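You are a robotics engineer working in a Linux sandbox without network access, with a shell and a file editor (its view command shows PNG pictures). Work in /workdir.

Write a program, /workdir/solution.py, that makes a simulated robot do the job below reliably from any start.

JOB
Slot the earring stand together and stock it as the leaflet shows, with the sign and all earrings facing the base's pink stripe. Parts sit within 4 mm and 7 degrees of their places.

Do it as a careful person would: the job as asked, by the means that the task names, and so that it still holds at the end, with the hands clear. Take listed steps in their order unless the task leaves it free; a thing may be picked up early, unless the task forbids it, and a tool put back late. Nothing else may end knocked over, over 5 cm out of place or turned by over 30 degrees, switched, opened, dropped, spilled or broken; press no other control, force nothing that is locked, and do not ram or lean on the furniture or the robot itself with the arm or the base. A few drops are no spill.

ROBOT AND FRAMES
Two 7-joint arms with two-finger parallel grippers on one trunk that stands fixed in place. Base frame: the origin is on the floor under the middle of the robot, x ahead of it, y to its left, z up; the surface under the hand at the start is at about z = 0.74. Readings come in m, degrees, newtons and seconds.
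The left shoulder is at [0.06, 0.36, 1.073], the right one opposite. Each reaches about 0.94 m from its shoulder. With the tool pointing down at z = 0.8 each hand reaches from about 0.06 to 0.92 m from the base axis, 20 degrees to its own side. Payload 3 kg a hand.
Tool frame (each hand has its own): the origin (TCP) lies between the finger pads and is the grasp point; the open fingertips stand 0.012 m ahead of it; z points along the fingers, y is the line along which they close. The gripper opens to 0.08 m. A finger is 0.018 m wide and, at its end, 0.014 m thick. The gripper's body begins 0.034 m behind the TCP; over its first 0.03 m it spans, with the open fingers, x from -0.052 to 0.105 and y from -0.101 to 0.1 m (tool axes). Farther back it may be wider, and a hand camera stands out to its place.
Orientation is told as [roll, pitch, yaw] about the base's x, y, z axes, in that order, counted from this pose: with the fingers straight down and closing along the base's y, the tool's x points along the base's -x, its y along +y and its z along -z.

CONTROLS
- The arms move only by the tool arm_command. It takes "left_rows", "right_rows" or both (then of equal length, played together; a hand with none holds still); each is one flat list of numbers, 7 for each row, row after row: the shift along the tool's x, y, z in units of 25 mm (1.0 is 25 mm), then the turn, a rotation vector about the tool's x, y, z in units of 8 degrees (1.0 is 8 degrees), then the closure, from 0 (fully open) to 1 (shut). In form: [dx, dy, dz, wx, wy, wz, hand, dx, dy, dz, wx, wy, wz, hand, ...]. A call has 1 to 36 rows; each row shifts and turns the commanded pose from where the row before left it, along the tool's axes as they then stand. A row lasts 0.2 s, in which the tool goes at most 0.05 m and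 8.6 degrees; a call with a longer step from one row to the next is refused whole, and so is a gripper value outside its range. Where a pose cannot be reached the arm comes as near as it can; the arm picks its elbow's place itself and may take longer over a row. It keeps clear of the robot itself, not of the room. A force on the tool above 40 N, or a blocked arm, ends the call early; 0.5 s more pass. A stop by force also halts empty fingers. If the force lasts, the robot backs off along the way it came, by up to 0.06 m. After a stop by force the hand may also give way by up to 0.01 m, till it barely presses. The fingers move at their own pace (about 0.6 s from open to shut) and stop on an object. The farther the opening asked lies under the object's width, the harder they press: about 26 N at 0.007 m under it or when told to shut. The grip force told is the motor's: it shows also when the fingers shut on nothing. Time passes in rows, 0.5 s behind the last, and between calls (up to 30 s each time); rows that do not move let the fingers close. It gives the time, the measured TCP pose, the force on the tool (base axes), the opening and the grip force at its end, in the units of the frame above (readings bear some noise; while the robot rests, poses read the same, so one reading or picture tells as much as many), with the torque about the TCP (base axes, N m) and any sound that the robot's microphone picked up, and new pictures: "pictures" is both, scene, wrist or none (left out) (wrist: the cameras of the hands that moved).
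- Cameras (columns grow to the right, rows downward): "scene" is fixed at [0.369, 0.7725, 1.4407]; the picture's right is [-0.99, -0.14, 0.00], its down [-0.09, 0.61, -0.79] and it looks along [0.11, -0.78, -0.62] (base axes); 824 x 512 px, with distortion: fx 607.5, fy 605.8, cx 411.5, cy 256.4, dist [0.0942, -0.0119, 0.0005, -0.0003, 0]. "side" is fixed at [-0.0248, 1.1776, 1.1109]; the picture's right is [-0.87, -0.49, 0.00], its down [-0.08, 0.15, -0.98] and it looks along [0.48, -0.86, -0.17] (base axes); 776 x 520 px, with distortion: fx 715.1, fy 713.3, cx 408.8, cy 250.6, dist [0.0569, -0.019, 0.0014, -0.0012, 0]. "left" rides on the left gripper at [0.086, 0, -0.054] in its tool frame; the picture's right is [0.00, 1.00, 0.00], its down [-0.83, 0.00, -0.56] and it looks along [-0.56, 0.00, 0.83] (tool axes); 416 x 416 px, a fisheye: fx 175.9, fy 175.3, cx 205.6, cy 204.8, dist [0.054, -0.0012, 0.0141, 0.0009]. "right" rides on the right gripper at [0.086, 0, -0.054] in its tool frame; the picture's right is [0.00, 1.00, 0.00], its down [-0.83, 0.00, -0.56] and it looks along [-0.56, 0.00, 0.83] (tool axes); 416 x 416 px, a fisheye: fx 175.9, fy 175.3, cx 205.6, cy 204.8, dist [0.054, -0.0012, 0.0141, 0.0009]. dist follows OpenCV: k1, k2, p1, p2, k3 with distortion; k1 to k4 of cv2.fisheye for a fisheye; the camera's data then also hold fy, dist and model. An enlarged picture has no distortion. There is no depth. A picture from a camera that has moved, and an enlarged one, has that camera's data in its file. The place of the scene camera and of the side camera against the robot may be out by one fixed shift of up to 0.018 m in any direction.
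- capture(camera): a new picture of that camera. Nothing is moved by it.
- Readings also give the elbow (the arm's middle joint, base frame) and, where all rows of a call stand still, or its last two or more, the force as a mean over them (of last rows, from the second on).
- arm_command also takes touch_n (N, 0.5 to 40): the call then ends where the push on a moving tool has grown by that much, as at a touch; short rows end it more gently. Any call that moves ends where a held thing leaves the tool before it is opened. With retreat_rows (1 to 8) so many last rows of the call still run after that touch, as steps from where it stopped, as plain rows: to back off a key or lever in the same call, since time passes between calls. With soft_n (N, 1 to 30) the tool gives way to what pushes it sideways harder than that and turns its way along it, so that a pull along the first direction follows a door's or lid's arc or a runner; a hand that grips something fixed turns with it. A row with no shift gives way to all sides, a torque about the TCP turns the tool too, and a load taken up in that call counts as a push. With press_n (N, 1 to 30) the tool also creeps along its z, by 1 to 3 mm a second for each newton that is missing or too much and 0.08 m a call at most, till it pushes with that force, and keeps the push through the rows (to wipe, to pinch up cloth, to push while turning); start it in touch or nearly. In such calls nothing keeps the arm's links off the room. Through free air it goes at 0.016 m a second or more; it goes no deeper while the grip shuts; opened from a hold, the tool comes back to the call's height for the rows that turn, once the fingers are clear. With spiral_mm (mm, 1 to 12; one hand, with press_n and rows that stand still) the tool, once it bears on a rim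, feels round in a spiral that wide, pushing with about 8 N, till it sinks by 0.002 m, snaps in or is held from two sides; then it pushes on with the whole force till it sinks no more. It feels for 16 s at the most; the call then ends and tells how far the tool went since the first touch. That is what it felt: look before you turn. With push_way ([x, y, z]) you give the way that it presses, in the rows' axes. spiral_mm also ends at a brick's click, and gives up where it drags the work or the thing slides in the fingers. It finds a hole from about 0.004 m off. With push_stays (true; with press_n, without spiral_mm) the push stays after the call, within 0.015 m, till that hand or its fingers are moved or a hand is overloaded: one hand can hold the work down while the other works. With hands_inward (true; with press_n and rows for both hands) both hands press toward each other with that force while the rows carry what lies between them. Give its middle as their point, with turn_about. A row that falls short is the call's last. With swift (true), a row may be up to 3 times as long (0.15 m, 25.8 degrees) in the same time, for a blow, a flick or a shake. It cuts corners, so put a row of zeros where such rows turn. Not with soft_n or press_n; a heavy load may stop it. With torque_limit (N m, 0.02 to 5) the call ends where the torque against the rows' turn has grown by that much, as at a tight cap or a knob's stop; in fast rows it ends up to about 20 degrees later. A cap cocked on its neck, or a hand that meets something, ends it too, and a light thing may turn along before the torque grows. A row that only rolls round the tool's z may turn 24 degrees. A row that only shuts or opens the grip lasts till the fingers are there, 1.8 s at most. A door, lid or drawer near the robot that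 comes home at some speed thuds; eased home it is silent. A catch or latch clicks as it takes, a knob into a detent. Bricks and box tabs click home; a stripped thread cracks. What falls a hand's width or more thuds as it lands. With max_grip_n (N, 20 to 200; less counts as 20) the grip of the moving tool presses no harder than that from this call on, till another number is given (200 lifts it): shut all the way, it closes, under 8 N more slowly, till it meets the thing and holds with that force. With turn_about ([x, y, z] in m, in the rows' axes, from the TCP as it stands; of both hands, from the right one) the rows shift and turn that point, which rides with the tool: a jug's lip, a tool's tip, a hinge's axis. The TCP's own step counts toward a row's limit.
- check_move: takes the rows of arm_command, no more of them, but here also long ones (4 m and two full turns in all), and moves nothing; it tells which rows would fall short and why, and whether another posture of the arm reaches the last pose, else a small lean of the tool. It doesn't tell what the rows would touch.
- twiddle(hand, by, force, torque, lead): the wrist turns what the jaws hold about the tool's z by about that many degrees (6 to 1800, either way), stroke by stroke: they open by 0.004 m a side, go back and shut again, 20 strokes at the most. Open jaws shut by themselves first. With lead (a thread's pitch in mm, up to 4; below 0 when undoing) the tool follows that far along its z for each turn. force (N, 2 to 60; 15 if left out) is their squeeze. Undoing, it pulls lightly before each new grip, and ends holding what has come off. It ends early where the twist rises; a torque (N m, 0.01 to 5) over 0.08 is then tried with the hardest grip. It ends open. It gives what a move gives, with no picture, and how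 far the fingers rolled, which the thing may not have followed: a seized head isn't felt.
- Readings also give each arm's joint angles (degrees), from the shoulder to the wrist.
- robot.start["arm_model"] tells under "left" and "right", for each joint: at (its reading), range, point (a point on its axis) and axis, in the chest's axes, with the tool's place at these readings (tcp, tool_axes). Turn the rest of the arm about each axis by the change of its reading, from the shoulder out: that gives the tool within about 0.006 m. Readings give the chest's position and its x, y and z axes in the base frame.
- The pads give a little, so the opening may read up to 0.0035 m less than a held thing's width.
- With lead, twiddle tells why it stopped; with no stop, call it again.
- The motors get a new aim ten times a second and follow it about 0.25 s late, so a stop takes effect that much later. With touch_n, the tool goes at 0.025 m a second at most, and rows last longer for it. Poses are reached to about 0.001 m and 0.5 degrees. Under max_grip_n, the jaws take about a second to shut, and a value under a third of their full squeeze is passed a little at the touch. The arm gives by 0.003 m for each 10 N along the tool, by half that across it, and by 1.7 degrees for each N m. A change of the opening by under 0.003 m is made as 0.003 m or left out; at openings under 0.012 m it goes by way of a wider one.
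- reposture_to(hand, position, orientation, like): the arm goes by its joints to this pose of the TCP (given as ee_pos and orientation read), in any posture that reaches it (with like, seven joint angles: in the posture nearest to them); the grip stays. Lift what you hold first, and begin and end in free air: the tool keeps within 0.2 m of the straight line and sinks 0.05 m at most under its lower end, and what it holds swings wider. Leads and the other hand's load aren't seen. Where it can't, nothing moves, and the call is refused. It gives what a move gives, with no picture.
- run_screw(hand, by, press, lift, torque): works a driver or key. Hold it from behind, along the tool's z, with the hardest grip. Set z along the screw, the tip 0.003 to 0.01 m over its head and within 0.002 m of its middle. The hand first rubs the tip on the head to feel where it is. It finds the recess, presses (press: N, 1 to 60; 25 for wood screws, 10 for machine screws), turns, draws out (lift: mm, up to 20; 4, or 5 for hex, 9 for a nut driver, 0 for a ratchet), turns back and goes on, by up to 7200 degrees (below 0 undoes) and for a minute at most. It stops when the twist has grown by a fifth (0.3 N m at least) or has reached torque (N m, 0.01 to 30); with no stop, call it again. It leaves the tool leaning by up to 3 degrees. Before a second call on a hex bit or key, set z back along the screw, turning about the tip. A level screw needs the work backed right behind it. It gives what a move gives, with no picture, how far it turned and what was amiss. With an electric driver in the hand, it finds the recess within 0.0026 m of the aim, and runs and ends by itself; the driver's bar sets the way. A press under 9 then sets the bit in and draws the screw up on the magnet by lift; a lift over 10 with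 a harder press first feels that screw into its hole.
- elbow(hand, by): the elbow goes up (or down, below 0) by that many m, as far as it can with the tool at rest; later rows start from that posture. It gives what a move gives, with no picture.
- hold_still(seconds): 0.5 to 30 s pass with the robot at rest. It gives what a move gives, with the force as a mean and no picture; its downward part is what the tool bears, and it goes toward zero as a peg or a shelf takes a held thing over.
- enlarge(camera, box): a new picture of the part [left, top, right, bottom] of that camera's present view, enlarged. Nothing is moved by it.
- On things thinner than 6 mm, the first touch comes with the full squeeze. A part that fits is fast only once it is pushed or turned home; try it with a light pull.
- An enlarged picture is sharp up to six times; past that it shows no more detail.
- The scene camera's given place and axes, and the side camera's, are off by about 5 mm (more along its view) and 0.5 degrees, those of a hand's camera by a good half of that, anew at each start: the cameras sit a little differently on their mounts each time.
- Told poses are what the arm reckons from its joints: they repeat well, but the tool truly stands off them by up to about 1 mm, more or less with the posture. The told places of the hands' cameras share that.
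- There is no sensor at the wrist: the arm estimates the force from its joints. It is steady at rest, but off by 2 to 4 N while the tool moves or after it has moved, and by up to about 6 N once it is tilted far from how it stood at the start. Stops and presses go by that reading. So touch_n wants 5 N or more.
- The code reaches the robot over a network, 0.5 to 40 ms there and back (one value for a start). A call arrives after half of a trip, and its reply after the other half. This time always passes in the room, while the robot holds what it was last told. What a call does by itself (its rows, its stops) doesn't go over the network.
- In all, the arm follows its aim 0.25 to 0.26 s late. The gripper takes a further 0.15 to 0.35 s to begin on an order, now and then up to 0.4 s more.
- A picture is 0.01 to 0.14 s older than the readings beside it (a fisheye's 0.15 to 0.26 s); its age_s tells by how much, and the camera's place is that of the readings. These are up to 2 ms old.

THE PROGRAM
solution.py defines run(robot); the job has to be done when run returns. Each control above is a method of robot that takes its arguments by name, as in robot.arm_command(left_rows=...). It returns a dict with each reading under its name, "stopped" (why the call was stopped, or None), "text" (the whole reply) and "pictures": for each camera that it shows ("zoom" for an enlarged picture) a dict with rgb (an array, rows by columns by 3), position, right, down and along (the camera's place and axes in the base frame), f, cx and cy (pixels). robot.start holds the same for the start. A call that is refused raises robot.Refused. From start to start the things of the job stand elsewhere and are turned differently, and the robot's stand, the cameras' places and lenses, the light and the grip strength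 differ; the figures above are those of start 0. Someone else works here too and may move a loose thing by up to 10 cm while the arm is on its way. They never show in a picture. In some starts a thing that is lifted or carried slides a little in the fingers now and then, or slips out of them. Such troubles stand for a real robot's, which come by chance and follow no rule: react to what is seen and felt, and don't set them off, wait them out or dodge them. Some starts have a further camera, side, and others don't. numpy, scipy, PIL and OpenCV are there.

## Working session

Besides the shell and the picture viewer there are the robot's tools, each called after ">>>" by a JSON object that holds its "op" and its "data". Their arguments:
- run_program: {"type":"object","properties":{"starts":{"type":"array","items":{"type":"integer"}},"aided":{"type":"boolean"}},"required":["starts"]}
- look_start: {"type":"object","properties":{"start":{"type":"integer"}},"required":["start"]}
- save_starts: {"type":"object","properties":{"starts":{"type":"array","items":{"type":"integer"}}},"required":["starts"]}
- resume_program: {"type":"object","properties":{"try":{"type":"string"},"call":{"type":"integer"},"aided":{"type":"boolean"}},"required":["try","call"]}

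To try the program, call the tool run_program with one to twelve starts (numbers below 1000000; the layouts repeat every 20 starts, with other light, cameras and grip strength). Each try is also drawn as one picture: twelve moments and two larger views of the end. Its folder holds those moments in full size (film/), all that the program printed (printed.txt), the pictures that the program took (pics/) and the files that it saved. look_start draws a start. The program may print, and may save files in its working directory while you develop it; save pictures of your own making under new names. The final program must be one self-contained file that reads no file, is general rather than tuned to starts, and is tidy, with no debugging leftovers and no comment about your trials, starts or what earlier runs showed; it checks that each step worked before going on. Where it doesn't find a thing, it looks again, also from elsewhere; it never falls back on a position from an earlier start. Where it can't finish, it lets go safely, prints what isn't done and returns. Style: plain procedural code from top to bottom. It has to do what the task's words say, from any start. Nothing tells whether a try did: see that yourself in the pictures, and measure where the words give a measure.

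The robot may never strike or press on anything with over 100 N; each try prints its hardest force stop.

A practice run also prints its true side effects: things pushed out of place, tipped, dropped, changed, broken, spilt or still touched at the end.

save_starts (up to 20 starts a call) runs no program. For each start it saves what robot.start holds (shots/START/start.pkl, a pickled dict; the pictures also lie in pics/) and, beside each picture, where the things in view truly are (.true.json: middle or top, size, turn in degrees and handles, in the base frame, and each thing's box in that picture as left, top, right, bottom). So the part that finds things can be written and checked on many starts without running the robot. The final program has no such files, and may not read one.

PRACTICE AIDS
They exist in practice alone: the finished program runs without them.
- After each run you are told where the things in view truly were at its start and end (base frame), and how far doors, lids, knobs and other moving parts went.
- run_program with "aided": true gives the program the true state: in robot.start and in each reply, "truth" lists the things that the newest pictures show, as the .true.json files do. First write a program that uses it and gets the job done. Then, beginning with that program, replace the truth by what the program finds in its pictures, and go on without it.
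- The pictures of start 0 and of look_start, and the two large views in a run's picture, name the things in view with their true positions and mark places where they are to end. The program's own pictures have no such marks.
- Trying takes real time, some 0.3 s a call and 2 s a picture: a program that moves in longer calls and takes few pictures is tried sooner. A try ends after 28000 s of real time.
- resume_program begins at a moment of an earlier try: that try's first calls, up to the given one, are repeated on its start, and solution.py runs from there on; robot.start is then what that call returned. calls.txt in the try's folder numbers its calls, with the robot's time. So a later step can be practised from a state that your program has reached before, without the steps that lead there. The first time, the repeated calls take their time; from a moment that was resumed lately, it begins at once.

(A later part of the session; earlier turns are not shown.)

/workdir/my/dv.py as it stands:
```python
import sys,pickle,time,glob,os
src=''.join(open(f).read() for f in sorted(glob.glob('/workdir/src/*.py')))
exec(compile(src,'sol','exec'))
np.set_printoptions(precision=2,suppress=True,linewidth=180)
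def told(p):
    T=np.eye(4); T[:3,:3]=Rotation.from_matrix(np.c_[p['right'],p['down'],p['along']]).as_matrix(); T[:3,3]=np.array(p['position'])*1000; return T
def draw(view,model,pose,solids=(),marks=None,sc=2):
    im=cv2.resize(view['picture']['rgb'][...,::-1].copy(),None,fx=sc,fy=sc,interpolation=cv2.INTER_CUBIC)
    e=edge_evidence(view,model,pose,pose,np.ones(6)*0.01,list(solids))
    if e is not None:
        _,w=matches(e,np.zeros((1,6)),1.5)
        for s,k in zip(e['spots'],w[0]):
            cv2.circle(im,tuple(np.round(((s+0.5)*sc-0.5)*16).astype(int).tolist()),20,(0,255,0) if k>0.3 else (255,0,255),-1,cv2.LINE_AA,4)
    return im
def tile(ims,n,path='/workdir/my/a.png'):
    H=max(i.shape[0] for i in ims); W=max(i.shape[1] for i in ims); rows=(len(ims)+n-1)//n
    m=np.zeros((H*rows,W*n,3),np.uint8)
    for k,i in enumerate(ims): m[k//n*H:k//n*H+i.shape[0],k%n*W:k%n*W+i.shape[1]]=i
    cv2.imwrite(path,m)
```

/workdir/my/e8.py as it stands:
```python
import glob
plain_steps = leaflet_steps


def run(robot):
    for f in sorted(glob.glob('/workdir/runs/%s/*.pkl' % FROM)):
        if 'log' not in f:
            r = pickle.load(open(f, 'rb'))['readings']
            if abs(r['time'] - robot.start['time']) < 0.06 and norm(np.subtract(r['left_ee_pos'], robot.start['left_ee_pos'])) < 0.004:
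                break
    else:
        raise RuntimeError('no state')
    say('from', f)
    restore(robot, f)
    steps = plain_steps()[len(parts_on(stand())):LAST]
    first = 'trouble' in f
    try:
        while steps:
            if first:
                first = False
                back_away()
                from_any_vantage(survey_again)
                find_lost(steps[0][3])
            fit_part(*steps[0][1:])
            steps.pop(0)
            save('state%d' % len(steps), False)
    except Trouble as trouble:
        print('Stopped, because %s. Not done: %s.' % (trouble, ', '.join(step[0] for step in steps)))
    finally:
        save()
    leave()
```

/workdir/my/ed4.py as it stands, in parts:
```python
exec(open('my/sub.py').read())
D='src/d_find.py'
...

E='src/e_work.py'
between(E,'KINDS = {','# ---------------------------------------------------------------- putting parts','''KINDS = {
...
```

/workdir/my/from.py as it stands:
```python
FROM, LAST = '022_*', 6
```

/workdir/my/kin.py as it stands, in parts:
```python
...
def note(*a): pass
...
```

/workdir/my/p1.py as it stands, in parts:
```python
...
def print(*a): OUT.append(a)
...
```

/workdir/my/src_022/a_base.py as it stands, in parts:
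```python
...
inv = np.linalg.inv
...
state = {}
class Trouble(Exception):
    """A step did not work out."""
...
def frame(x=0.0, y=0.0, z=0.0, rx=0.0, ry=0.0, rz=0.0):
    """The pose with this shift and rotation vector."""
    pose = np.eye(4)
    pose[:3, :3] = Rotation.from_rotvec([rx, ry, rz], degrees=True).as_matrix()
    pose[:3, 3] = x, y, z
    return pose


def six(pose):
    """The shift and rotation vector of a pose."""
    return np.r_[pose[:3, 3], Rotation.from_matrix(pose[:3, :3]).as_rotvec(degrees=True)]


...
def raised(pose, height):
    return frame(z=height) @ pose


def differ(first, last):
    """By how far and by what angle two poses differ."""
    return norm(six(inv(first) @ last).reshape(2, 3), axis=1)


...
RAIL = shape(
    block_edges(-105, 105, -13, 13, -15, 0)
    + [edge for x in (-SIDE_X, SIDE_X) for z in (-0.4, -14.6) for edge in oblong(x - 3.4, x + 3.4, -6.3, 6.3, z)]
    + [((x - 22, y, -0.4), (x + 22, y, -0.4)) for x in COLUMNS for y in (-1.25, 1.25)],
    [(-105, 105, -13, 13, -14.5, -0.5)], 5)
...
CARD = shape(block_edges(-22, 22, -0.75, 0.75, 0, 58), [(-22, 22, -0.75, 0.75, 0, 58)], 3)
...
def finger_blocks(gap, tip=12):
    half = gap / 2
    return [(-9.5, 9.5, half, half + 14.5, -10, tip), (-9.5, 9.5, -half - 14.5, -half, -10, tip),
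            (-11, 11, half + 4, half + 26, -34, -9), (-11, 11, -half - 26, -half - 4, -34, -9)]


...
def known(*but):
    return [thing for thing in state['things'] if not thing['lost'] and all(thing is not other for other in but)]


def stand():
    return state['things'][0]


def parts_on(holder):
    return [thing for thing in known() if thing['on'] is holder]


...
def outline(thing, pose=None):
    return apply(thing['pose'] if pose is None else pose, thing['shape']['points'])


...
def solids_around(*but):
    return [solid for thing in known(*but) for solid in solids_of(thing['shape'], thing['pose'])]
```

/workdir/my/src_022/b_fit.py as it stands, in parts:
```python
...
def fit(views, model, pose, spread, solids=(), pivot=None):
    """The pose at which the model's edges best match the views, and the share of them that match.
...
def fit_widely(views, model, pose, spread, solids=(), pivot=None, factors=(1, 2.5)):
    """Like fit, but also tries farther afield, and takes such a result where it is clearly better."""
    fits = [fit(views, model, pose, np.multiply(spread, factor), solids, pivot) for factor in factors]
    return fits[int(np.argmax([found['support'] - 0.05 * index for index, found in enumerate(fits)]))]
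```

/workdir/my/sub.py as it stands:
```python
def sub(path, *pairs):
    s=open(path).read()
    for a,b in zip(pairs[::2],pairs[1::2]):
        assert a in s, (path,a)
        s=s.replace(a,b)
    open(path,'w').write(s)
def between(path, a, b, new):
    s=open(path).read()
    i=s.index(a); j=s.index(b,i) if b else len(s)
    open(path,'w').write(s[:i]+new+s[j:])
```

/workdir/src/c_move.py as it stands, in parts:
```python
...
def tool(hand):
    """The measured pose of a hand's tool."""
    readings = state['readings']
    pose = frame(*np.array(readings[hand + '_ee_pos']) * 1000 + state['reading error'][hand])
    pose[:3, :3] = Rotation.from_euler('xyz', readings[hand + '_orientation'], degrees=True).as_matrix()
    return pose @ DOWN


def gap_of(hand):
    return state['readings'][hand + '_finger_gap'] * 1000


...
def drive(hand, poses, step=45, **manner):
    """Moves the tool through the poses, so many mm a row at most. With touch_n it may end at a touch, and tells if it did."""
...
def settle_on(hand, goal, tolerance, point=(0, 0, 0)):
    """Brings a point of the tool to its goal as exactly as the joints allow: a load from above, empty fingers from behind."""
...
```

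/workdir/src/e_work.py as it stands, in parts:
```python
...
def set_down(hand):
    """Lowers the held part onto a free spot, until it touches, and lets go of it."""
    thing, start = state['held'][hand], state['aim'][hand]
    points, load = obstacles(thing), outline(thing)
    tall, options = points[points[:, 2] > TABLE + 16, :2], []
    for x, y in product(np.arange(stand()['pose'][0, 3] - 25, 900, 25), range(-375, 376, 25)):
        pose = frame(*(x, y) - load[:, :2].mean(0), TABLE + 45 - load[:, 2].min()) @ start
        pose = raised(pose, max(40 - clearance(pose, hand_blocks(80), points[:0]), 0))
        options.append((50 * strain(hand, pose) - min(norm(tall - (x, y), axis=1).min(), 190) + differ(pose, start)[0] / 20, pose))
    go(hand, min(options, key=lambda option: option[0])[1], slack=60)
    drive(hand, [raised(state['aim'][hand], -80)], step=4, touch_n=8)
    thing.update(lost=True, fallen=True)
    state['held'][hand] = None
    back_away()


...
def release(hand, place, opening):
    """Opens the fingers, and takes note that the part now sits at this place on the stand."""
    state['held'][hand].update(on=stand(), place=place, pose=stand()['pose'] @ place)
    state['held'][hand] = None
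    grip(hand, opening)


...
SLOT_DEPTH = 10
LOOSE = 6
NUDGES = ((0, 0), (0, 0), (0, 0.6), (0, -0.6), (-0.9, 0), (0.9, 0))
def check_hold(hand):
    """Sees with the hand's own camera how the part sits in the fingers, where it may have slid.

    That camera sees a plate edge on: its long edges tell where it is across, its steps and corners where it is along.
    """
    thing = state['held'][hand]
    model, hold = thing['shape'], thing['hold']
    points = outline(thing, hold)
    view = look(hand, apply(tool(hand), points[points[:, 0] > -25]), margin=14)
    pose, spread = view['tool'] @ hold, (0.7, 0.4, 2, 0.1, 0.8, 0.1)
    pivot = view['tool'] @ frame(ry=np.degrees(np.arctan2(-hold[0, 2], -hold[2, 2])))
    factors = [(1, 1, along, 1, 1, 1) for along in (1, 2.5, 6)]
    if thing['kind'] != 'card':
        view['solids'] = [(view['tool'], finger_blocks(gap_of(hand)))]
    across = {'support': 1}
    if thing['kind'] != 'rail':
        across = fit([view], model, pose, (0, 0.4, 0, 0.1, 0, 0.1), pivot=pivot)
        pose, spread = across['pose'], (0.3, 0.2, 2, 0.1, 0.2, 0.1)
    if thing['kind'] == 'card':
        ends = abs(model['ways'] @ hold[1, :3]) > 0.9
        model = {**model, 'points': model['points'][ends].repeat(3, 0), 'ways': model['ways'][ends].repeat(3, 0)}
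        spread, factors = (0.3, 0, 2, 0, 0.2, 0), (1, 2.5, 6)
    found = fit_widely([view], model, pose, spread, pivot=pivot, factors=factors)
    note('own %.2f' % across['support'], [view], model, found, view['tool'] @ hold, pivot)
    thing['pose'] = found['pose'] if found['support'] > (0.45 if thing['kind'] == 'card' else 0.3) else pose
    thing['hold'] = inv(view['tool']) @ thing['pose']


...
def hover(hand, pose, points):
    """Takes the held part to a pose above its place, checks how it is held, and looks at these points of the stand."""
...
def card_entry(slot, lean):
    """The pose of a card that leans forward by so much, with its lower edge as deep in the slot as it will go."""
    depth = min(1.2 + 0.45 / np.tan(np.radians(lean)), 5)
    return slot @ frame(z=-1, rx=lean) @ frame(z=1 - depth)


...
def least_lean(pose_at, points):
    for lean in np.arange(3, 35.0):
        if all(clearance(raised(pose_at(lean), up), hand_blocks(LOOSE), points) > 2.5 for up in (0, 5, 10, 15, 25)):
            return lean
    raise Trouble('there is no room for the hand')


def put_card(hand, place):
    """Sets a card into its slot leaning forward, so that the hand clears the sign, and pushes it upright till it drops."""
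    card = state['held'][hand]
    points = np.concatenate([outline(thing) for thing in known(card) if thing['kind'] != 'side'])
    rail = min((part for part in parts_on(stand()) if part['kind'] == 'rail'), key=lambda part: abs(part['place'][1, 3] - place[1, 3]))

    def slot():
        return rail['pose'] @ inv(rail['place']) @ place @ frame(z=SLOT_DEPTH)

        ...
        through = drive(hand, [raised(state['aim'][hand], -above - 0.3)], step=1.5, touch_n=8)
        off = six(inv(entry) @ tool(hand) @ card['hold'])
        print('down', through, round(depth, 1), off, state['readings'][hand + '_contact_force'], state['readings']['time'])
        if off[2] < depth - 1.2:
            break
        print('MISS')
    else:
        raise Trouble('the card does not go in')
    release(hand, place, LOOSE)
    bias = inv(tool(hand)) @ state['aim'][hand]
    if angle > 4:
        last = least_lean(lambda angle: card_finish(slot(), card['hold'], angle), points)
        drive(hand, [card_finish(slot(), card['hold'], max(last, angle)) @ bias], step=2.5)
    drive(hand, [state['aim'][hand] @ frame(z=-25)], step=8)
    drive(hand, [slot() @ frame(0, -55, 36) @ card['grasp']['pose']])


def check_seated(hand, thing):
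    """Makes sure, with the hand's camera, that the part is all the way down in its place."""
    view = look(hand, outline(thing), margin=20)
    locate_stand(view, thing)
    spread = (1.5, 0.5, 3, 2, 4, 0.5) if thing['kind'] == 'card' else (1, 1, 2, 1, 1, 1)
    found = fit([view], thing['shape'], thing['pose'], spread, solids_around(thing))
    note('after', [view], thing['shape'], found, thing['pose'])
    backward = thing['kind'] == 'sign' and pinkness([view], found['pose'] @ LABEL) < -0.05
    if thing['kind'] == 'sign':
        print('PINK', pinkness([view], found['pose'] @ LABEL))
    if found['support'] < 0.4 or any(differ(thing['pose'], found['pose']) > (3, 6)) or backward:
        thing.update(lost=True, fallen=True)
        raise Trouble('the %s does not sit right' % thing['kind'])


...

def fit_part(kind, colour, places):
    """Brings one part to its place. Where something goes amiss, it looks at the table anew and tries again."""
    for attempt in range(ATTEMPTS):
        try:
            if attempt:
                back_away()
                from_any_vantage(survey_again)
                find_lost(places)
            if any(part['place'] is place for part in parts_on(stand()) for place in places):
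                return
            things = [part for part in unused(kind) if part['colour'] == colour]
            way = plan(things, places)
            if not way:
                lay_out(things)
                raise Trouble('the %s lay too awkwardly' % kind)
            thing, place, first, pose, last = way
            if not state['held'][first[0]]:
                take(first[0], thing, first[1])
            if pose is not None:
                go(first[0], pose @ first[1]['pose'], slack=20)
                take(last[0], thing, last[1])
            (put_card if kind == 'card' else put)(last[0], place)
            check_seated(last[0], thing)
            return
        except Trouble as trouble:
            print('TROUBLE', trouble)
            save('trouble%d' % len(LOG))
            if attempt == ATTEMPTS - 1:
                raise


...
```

View /workdir/my/a.png

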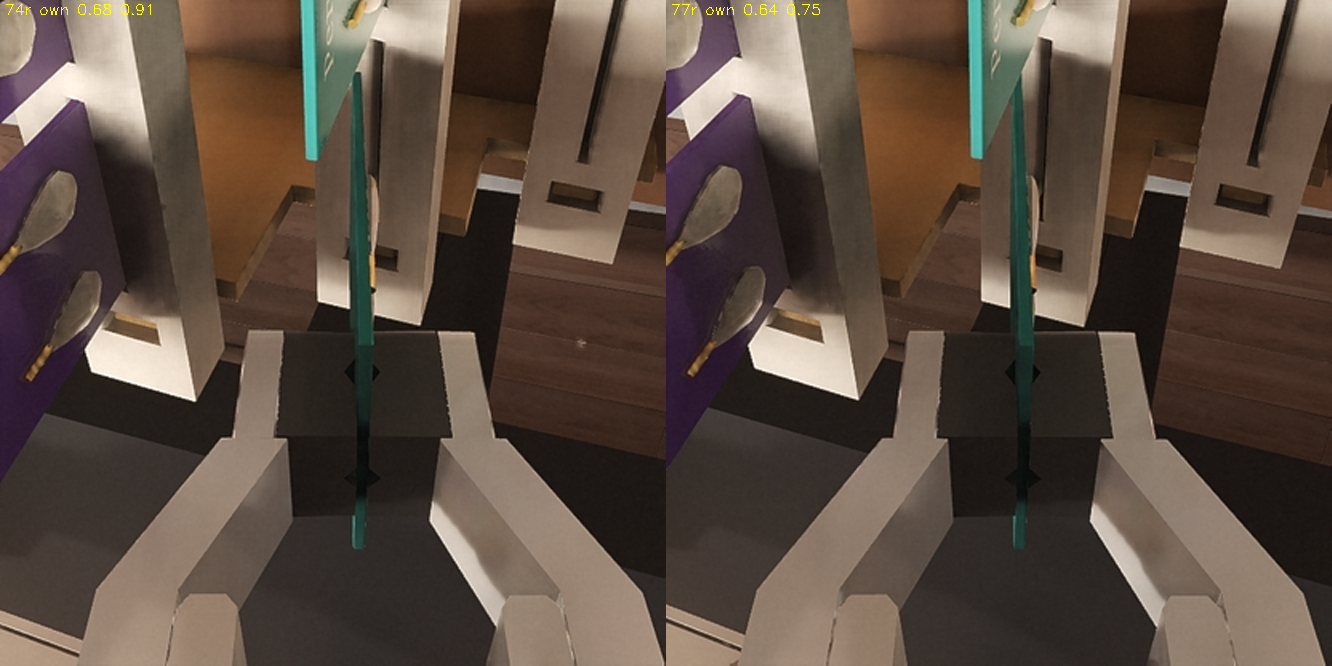

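```bash
cd /workdir && cp -r src my/src_029 && python3 - <<'E'
exec(open('my/sub.py').read())
f='src/e_work.py'
between(f,"    factors = [(1, 1, along, 1, 1, 1) for along in (1, 2.5, 6)]\n","    note('own %.2f'",'''    if thing['kind'] != 'card':
        view['solids'] = [(view['tool'], finger_blocks(gap_of(hand)))]
    across = {'support': 1}
    if thing['kind'] != 'rail':
        across = fit([view], model, pose, (0, 0.4, 0, 0.1, 0, 0.1), pivot=pivot)
        pose, spread = across['pose'], (0.3, 0.2, 2, 0.1, 0.2, 0.1)
    if thing['kind'] == 'card':
        ends = abs(model['ways'] @ hold[1, :3]) > 0.9
        model = {**model, 'points': model['points'][ends].repeat(3, 0), 'ways': model['ways'][ends].repeat(3, 0)}
        spread = (0.3, 0, 2, 0, 0.2, 0)
    found = fit_widely([view], model, pose, spread, pivot=pivot, factors=[(1, 1, along, 1, 1, 1) for along in (1, 2.5, 6)])
    slide = differ(pose, found['pose'])[0]
    if thing['kind'] == 'card' and slide > 1.5:
        found = fit_widely([view], model, pose, spread, pivot=pivot, factors=(1 + slide / 3, 1 + slide))
''')
between(f,"def put_card(hand, place):","    release(hand, place, LOOSE)",'''def feed(hand, entry, depth):
    """Lowers the held card to this pose, rocks it along the slot if it catches on the rim, and tells if it went in."""
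    hold = state['held'][hand]['hold']
    settle_on(hand, raised(entry, depth + 2.5) @ inv(hold), 0.3, hold[:3, 3])
    aim = raised(state['aim'][hand], (entry - tool(hand) @ hold)[2, 3] - 0.3)
    print('settled', six(inv(raised(entry, depth + 2.5)) @ tool(hand) @ hold), state['readings'][hand + '_contact_force'])
    for shifts in ((0,), (1.5, -1.5, 0)):
        through = drive(hand, [aim @ frame(shift) for shift in shifts], step=1.5, touch_n=8)
        print('down' if len(shifts) == 1 else 'ROCK', through, round(depth, 1), six(inv(entry) @ tool(hand) @ hold), state['readings'][hand + '_contact_force'], state['readings']['time'])
        if (tool(hand) @ hold - entry)[2, 3] < max(0.8, depth - 2.4):
            return True
    return False


def put_card(hand, place):
    """Sets a card into its slot leaning forward, so that the hand clears the sign, and pushes it upright till it drops."""
    card = state['held'][hand]
    points = np.concatenate([outline(thing) for thing in known(card) if thing['kind'] != 'side'])
    rail = min((part for part in parts_on(stand()) if part['kind'] == 'rail'), key=lambda part: abs(part['place'][1, 3] - place[1, 3]))

    def slot():
        return rail['pose'] @ inv(rail['place']) @ place @ frame(z=SLOT_DEPTH)

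    def lean():
        return least_lean(lambda angle: card_entry(slot(), angle) @ inv(card['hold']), points)

    for nudge in NUDGES:
        view = hover(hand, raised(card_entry(slot() @ frame(y=-4), lean()), 16), outline(rail))
        found = fit([view], RAIL, rail['pose'], (0.25, 0.25, 0.1, 0.05, 0.02, 0.1), solids_around(rail))
        note('rail', [view], RAIL, found, rail['pose'])
        rail['pose'] = found['pose']
        angle = lean()
        entry = card_entry(slot() @ frame(*nudge), angle)
        if feed(hand, entry, (slot() - entry)[2, 3]):
            break
        print('MISS')
    else:
        raise Trouble('the card does not go in')
''')
sub(f,'''        thing.update(lost=True, fallen=True)
        raise Trouble('the %s does not sit right' % thing['kind'])''','''        raise Trouble('the %s does not sit right' % thing['kind'])''',
'''def fit_part(kind, colour, places):''','''def parts_at(places):
    return [part for part in parts_on(stand()) if any(part['place'] is place for place in places)]


def fit_part(kind, colour, places):''',
'''            if any(part['place'] is place for part in parts_on(stand()) for place in places):
''','''            if parts_at(places):
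''',
'''            print('TROUBLE', trouble)
''','''            for part in parts_at(places):
                part.update(lost=True, fallen=True)
            print('TROUBLE', trouble)
''')
E
cat > my/c3.py <<'E'
exec(open('/workdir/my/dv.py').read())
from multiprocessing import Pool
def one(d):
    out=[]
    try: L=pickle.load(open(d+'/log.pkl','rb'))
    except Exception: return out
    for i,l in enumerate(L):
        if l['tag'].startswith('own') and len(l['model']['points'])<60 and l['model']['body'][:,0].max()<23:
            v=l['views'][0]; pv=l['pivot']; pr=l['prior']
            pose=fit([v],CARD,pr,(0,0.4,0,0.1,0,0.1),pivot=pv)['pose']; spread=(0.3,0,2,0,0.2,0)
            found=fit_widely([v],l['model'],pose,spread,pivot=pv,factors=[(1,1,a,1,1,1) for a in (1,2.5,6)])
            f1=six(inv(pv)@found['pose']@inv(pr)@pv)[[0,2,4]]; s1=found['support']
            slide=differ(pose,found['pose'])[0]
            if slide>1.5: found=fit_widely([v],l['model'],pose,spread,pivot=pv,factors=(1+slide/3,1+slide))
            out.append((d[-12:],i,six(inv(pv)@l['pose']@inv(pr)@pv)[[0,2,4]],round(l['support'],2),f1,round(s1,2),six(inv(pv)@found['pose']@inv(pr)@pv)[[0,2,4]],round(found['support'],2)))
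    return out
with Pool(2) as p: R=sum(p.map(one,[d for d in sorted(glob.glob('/workdir/runs/0*')) if int(d.split('/')[-1][:3])>=17]),[])
print(len(R))
for r in R:
    if abs(r[2]-r[6]).max()>0.15 or abs(r[2]).max()>1.5 or r[7]<0.6: print(*r)
E
OMP_NUM_THREADS=1 python3 my/c3.py
```

```text
multiprocessing.pool.RemoteTraceback: 
"""
Traceback (most recent call last):
  File "/workdir/my/c3.py", line 8, in one
    if l['tag'].startswith('own') and len(l['model']['points'])<60 and l['model']['body'][:,0].max()<23:
                                                                       ~~~~~~~~~~^^^^^^^^
KeyError: 'body'
"""

The above exception was the direct cause of the following exception:

Traceback (most recent call last):
  File "/workdir/my/c3.py", line 17, in <module>
    with Pool(2) as p: R=sum(p.map(one,[d for d in sorted(glob.glob('/workdir/runs/0*')) if int(d.split('/')[-1][:3])>=17]),[])
                             ~~~~~^^^^^^^^^^^^^^^^^^^^^^^^^^^^^^^^^^^^^^^^^^^^^^^^^^^^^^^^^^^^^^^^^^^^^^^^^^^^^^^^^^^^^^^^^
KeyError: 'body'
```

```bash
cd /workdir && sed -i "s/l\['model'\]\['body'\]\[:,0\]/l['model']['points'][:,0]/; s/and len(l\['model'\]\['points'\])<60 and/and len(l['model']['points'])<60 and abs(l['model']['points'][:,1]).max()<1 and/" my/c3.py && OMP_NUM_THREADS=1 python3 my/c3.py
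```

```text
195
/017_start61 82 [ 0.09  6.34 -0.48] 0.84 [ 0.06  6.36 -0.43] 0.83 [ 0.1   6.33 -0.49] 0.84
/017_start61 106 [0.57 4.85 0.43] 0.91 [0.57 4.85 0.43] 0.91 [0.61 4.82 0.46] 0.91
/017_start61 112 [-0.1   3.08 -0.03] 0.95 [-0.1   3.08 -0.03] 0.95 [-0.11  3.09 -0.03] 0.95
/017_start61 118 [-0.06  0.13  0.39] 0.91 [ 0.24  0.15 -0.02] 0.85 [ 0.24  0.15 -0.02] 0.85
/017_start69 74 [ 0.2   3.69 -0.14] 0.86 [ 0.2   3.69 -0.14] 0.86 [ 0.24  3.66 -0.17] 0.86
/017_start70 89 [ 0.15 -0.09 -0.54] 0.67 [-0.19 -0.09 -0.07] 0.62 [-0.19 -0.09 -0.07] 0.62
/017_start72 116 [-0.91  5.96 -0.99] 0.93 [0.11 2.82 0.04] 0.46 [-0.91  5.96 -0.99] 0.92
/017_start72 122 [0.69 4.86 0.51] 0.88 [0.69 4.86 0.51] 0.88 [0.73 4.83 0.54] 0.89
/017_start77 117 [-0.    2.7  -0.05] 0.88 [-0.    2.7  -0.05] 0.88 [-0.    2.7  -0.06] 0.88
/020_start88 65 [-0.03  2.8  -0.09] 0.72 [-0.03  2.8  -0.09] 0.72 [-0.03  2.81 -0.09] 0.72
029_start133 77 [-1.97  1.26 -0.61] 0.75 [0.02 0.   0.2 ] 0.58 [0.02 0.   0.2 ] 0.58
029_start138 69 [-0.1   2.   -0.31] 0.75 [-0.1   2.   -0.31] 0.75 [-0.1   2.   -0.33] 0.76
029_start138 99 [0.5  5.95 0.32] 0.94 [0.5  5.95 0.32] 0.94 [0.51 5.93 0.34] 0.94
```

```bash
cd /workdir && python3 - <<'E'
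exec(open('my/sub.py').read())
sub('src/e_work.py','''    slide = differ(pose, found['pose'])[0]
    if thing['kind'] == 'card' and slide > 1.5:
        found = fit_widely([view], model, pose, spread, pivot=pivot, factors=(1 + slide / 3, 1 + slide))
''','''    if thing['kind'] == 'card' and (found['support'] < 0.5 or differ(pose, found['pose'])[0] > 1.5):
        found = fit_widely([view], model, pose, spread, pivot=pivot, factors=(2.5, 6))
''')
E
cat > my/xerr.py <<'E'
plain_feed = feed
SEEN = set()
ERRS = [1.2, -1.2, 0.8, -1.3, 1.3, -0.9, 1.6, -1.6, 1.0]


def feed(hand, entry, depth):
    card = state['held'][hand]
    if id(card) not in SEEN:
        error = ERRS[len(SEEN)]
        SEEN.add(id(card))
        print('INJECT x', error)
        entry = entry @ frame(error)
    return plain_feed(hand, entry, depth)
E
echo "FROM, LAST = '029_*', 15" > my/from.py; my/build.sh my/dev.py my/e8.py my/from.py my/xerr.py; grep "SAVE state9" runs/029_start133/debug.txt; t=$(grep "SAVE state9" runs/029_start133/debug.txt | awk '{print $3}'); grep -n " $t" runs/029_start133/calls.txt | cut -c1-120; head -3 runs/029_start133/calls.txt | cut -c1-200
```

```text
1692 solution.py
SAVE state9 362.2
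271:271 362.2 s hold_still
272:272 362.2 s enlarge
1 1.3 s arm_command
2 2.1 s arm_command
3 3.4 s arm_command
```

>>> {"op": "resume_program", "data": {"try": "029_start133", "call": 272, "aided": true}}

```text
start 133: the program ran to its end; ended at 709 s after 302 calls; force stops 0; side effects: none; picture: runs/030_start133/film.png
truly, at the start (base frame, m): stand base middle [0.514, -0.08, 0.75], turned -4.0 degrees; stepped side middle [0.589, -0.437, 0.839], turned -90.0 degrees; stepped side middle [0.589, -0.487, 0.839], turned -90.0 degrees; teal display card middle [0.531, -0.275, 0.777], turned -90.0 degrees; purple display card middle [0.531, -0.33, 0.777], turned -90.0 degrees; yellow display card middle [0.531, -0.385, 0.777], turned -90.0 degrees; yellow display card middle [0.581, -0.275, 0.777], turned -90.0 degrees; teal display card middle [0.581, -0.33, 0.777], turned -90.0 degrees; purple display card middle [0.581, -0.385, 0.777], turned -90.0 degrees; purple display card middle [0.631, -0.275, 0.777], turned -90.0 degrees; yellow display card middle [0.631, -0.33, 0.777], turned -90.0 degrees; teal display card middle [0.631, -0.385, 0.777], turned -90.0 degrees; card rail middle [0.471, 0.154, 0.759], turned 111.0 degrees; card rail middle [0.553, 0.216, 0.761], turned -79.0 degrees; card rail middle [0.627, 0.208, 0.761], turned -74.0 degrees; header sign middle [0.662, 0.236, 0.77], turned -79.0 degrees
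truly, at the end (base frame, m): stand base middle [0.514, -0.08, 0.75], turned -4.0 degrees; stepped side middle [0.43, -0.065, 0.841], turned -4.0 degrees; stepped side middle [0.6, -0.076, 0.841], turned -4.0 degrees; teal display card middle [0.513, -0.083, 0.849], turned -4.0 degrees; purple display card middle [0.517, -0.038, 0.884], turned -4.0 degrees; yellow display card middle [0.512, -0.127, 0.814], turned -4.0 degrees; yellow display card middle [0.46, -0.123, 0.814], turned -4.0 degrees; teal display card middle [0.462, -0.077, 0.849], turned -4.0 degrees; purple display card middle [0.465, -0.034, 0.884], turned -4.0 degrees; purple display card middle [0.569, -0.041, 0.884], turned -4.0 degrees; yellow display card middle [0.564, -0.128, 0.814], turned -4.0 degrees; teal display card middle [0.566, -0.087, 0.849], turned -4.0 degrees; card rail middle [0.514, -0.082, 0.822], turned -4.0 degrees; card rail middle [0.512, -0.125, 0.787], turned -4.0 degrees; card rail middle [0.517, -0.039, 0.857], turned 176.0 degrees; header sign middle [0.519, -0.008, 0.931], turned -4.0 degrees
from /workdir/runs/029_start133/state9.pkl
```

```bash
cd /workdir && grep -E "^(INJECT|down|ROCK|MISS|TROUBLE|STOP)| own | after " runs/030_start133/debug.txt | cut -c1-150
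```

```text
  1 own 0.67 0.72 [-0.26  0.18 -0.28  0.05  0.07  0.03]
INJECT x 1.2
STOP right stopped in row 5 (right hand): the force on the tool changed by as much as was asked; the  [517.57 -51.33 918.55  -0.53 -19.94 174.98] 388.
down True 3.1 [ 0.37  0.25  2.4   0.05 -0.22 -0.25] [1.0, 1.0, 1.4] 388.2
ROCK False 3.1 [0.39 0.23 2.37 0.35 0.09 0.19] [-0.3, -0.4, 7.9] 390.1
MISS
  4 own 0.68 0.74 [ 0.02 -0.01 -0.05  0.    0.15  0.08]
down False 3.1 [-0.09  0.08 -0.3  -0.23  0.04 -0.4 ] [0.9, 0.2, 1.3] 404.3
  8 after 0.79 [ 0.73  0.16  0.08  0.13 -0.35 -0.14]
  10 own 0.67 0.89 [-0.28  0.15  0.12  0.04  0.1   0.11]
INJECT x -1.2
down False 3.1 [ 0.39 -0.22 -0.43 -0.28  0.05 -0.05] [-0.7, 1.3, -0.5] 437.5
  14 after 0.9 [-0.52  0.22 -1.68 -1.89 -0.35 -0.46]
  16 own 0.68 0.85 [-0.29  0.17  0.17 -0.01  0.18  0.04]
INJECT x 0.8
down False 2.9 [ 0.94  0.18  1.97  0.11 -0.37  0.02] [0.6, 2.1, 6.2] 465.0
ROCK False 2.9 [ 1.04  0.07  1.87  0.01 -0.37  0.02] [0.6, 0.6, 3.9] 466.3
MISS
  19 own 0.70 0.81 [ 0.08 -0.   -0.08  0.11  0.05  0.04]
down False 2.9 [-0.38 -0.24 -0.82  0.15 -0.17  0.22] [0.6, 0.5, 1.6] 473.7
  23 after 0.82 [ 0.09  0.07 -0.07 -1.18 -0.3  -0.23]
  25 own 0.64 0.84 [-0.62  0.15 -0.08  0.06  0.11  0.05]
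INJECT x -1.3
STOP right stopped in row 4 (right hand): the force on the tool changed by as much as was asked; the  [512.23 -97.31 881.94  -0.37 -25.62 174.42] 506.
down True 2.6 [ 0.39  0.14  2.39 -0.18 -0.03 -0.09] [0.7, 1.9, 1.7] 506.6
ROCK False 2.6 [ 0.17 -0.49 -0.06 -0.28  0.29 -0.08] [1.0, 2.7, 0.3] 508.7
  29 after 0.79 [-0.13 -0.09 -0.07  3.75 -0.68 -0.34]
  31 own 0.63 0.81 [-0.44  0.12 -0.15 -0.01  0.16  0.11]
INJECT x 1.3
STOP right stopped in row 4 (right hand): the force on the tool changed by as much as was asked; the  [462.84 -92.93 882.83  -0.16 -25.81 174.68] 539.
down True 2.6 [ 0.3   0.84  2.82 -0.14  0.16  0.16] [1.0, 1.8, -0.1] 539.3
STOP right stopped in row 3 (right hand): the force on the tool changed by as much as was asked; the  [463.14 -93.23 882.63  -0.93 -26.26 174.69] 540.
ROCK True 2.6 [ 1.08  0.8   2.7   0.16 -0.32  0.3 ] [0.2, 0.4, 0.4] 540.6
MISS
  34 own 0.68 0.86 [-0.12  0.02  0.12  0.05  0.03  0.04]
down False 2.5 [-0.54  0.08  0.75 -0.17  0.1  -0.39] [-0.5, 1.8, 1.3] 549.2
  38 after 0.87 [-0.26 -0.09 -0.29  3.81 -0.43 -0.34]
  40 own 0.67 0.81 [-0.42  0.16 -0.02  0.04  0.08  0.07]
INJECT x -0.9
down False 2.6 [ 0.13 -0.06 -0.78  0.03 -0.06  0.19] [0.5, 0.8, 1.2] 578.2
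  44 after 0.86 [ 0.37  0.03 -0.52  3.84 -0.39 -0.33]
  46 own 0.69 0.97 [-0.27  0.18 -0.19  0.02  0.18  0.02]
INJECT x 1.6
STOP right stopped in row 5 (right hand): the force on the tool changed by as much as was asked; the  [ 512.64 -134.35  849.24    0.06  -16.6   175.4 
down True 3.5 [ 0.4   1.04  3.44 -0.2   0.01 -0.17] [0.5, 1.6, 0.0] 606.9
STOP right stopped in row 4 (right hand): the force on the tool changed by as much as was asked; the  [ 512.74 -134.85  849.04   -0.28  -17.66  175.31
ROCK True 3.5 [ 0.73  1.2   3.33  0.5  -0.19 -0.13] [-0.3, 1.8, -1.1] 608.2
MISS
  49 own 0.75 0.98 [-0.04  0.01  0.04  0.06  0.01 -0.03]
down False 3.5 [-0.15 -0.27 -0.13  0.2   0.11 -0.21] [-0.9, 3.0, -0.4] 614.4
  53 after 0.76 [ 0.45  0.15  0.28 -1.19  0.03 -0.01]
  55 own 0.77 0.97 [ 0.1   0.17 -0.28  0.04  0.03  0.04]
INJECT x -1.6
STOP right stopped in row 5 (right hand): the force on the tool changed by as much as was asked; the  [ 457.94 -130.75  849.03    0.25  -16.94  175.65
down True 3.5 [ 0.15  0.99  3.07 -0.08  0.17  0.03] [0.9, 1.9, -0.5] 645.1
STOP right stopped in row 4 (right hand): the force on the tool changed by as much as was asked; the  [ 458.34 -131.25  848.83    0.53  -17.24  175.5 
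ROCK True 3.5 [ 0.41  0.68  2.96  0.12  0.34 -0.11] [0.6, 1.8, 0.2] 646.4
MISS
  58 own 0.74 0.96 [-0.01  0.01 -0.05  0.08 -0.38  0.06]
down False 3.5 [-0.03 -0.36 -0.77  0.26 -0.18 -0.02] [0.6, 1.5, -0.2] 652.5
  62 after 0.85 [ 0.26  0.16  0.01 -1.41  0.07  0.02]
  64 own 0.76 0.97 [-0.33  0.17 -0.12  0.03  0.27  0.04]
INJECT x 1.0
down False 3.5 [ 0.49  0.44  3.24 -0.11 -0.6  -0.07] [-1.9, 2.5, 5.2] 685.5
ROCK False 3.5 [ 0.98  0.47  3.23 -0.11 -0.7  -0.05] [0.6, 1.7, 6.6] 687.3
MISS
  67 own 0.81 0.97 [-0.01 -0.01  0.01  0.07  0.01  0.01]
down False 3.5 [ 0.28 -0.2  -0.39  0.23 -0.1  -0.23] [0.3, 1.6, -0.2] 693.2
  71 after 0.83 [ 0.6   0.26  0.32  0.09 -0.33 -0.08]
```

```bash
cd /workdir && python3 - <<'E'
exec(open('my/sub.py').read())
f='src/e_work.py'
between(f,"def feed(hand, entry, depth):","def put_card(","")
sub(f,'''        if feed(hand, entry, (slot() - entry)[2, 3]):
            break
''','''        depth = (slot() - entry)[2, 3]
        settle_on(hand, raised(entry, depth + 2.5) @ inv(card['hold']), 0.3, card['hold'][:3, 3])
        above = (tool(hand) @ card['hold'] - entry)[2, 3]
        print('lean', angle, 'settled', six(inv(entry) @ raised(tool(hand), -above) @ card['hold']), state['readings'][hand + '_contact_force'])
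        through = drive(hand, [raised(state['aim'][hand], -above - 0.4)], step=1.5, touch_n=8)
        print('down', through, round(depth, 1), six(inv(entry) @ tool(hand) @ card['hold']), state['readings'][hand + '_contact_force'], state['readings']['time'])
        if (tool(hand) @ card['hold'] - entry)[2, 3] < max(0.8, depth - 2.4):
            break
''')
E
my/build.sh my/dev.py
```

```text
1633 solution.py
```

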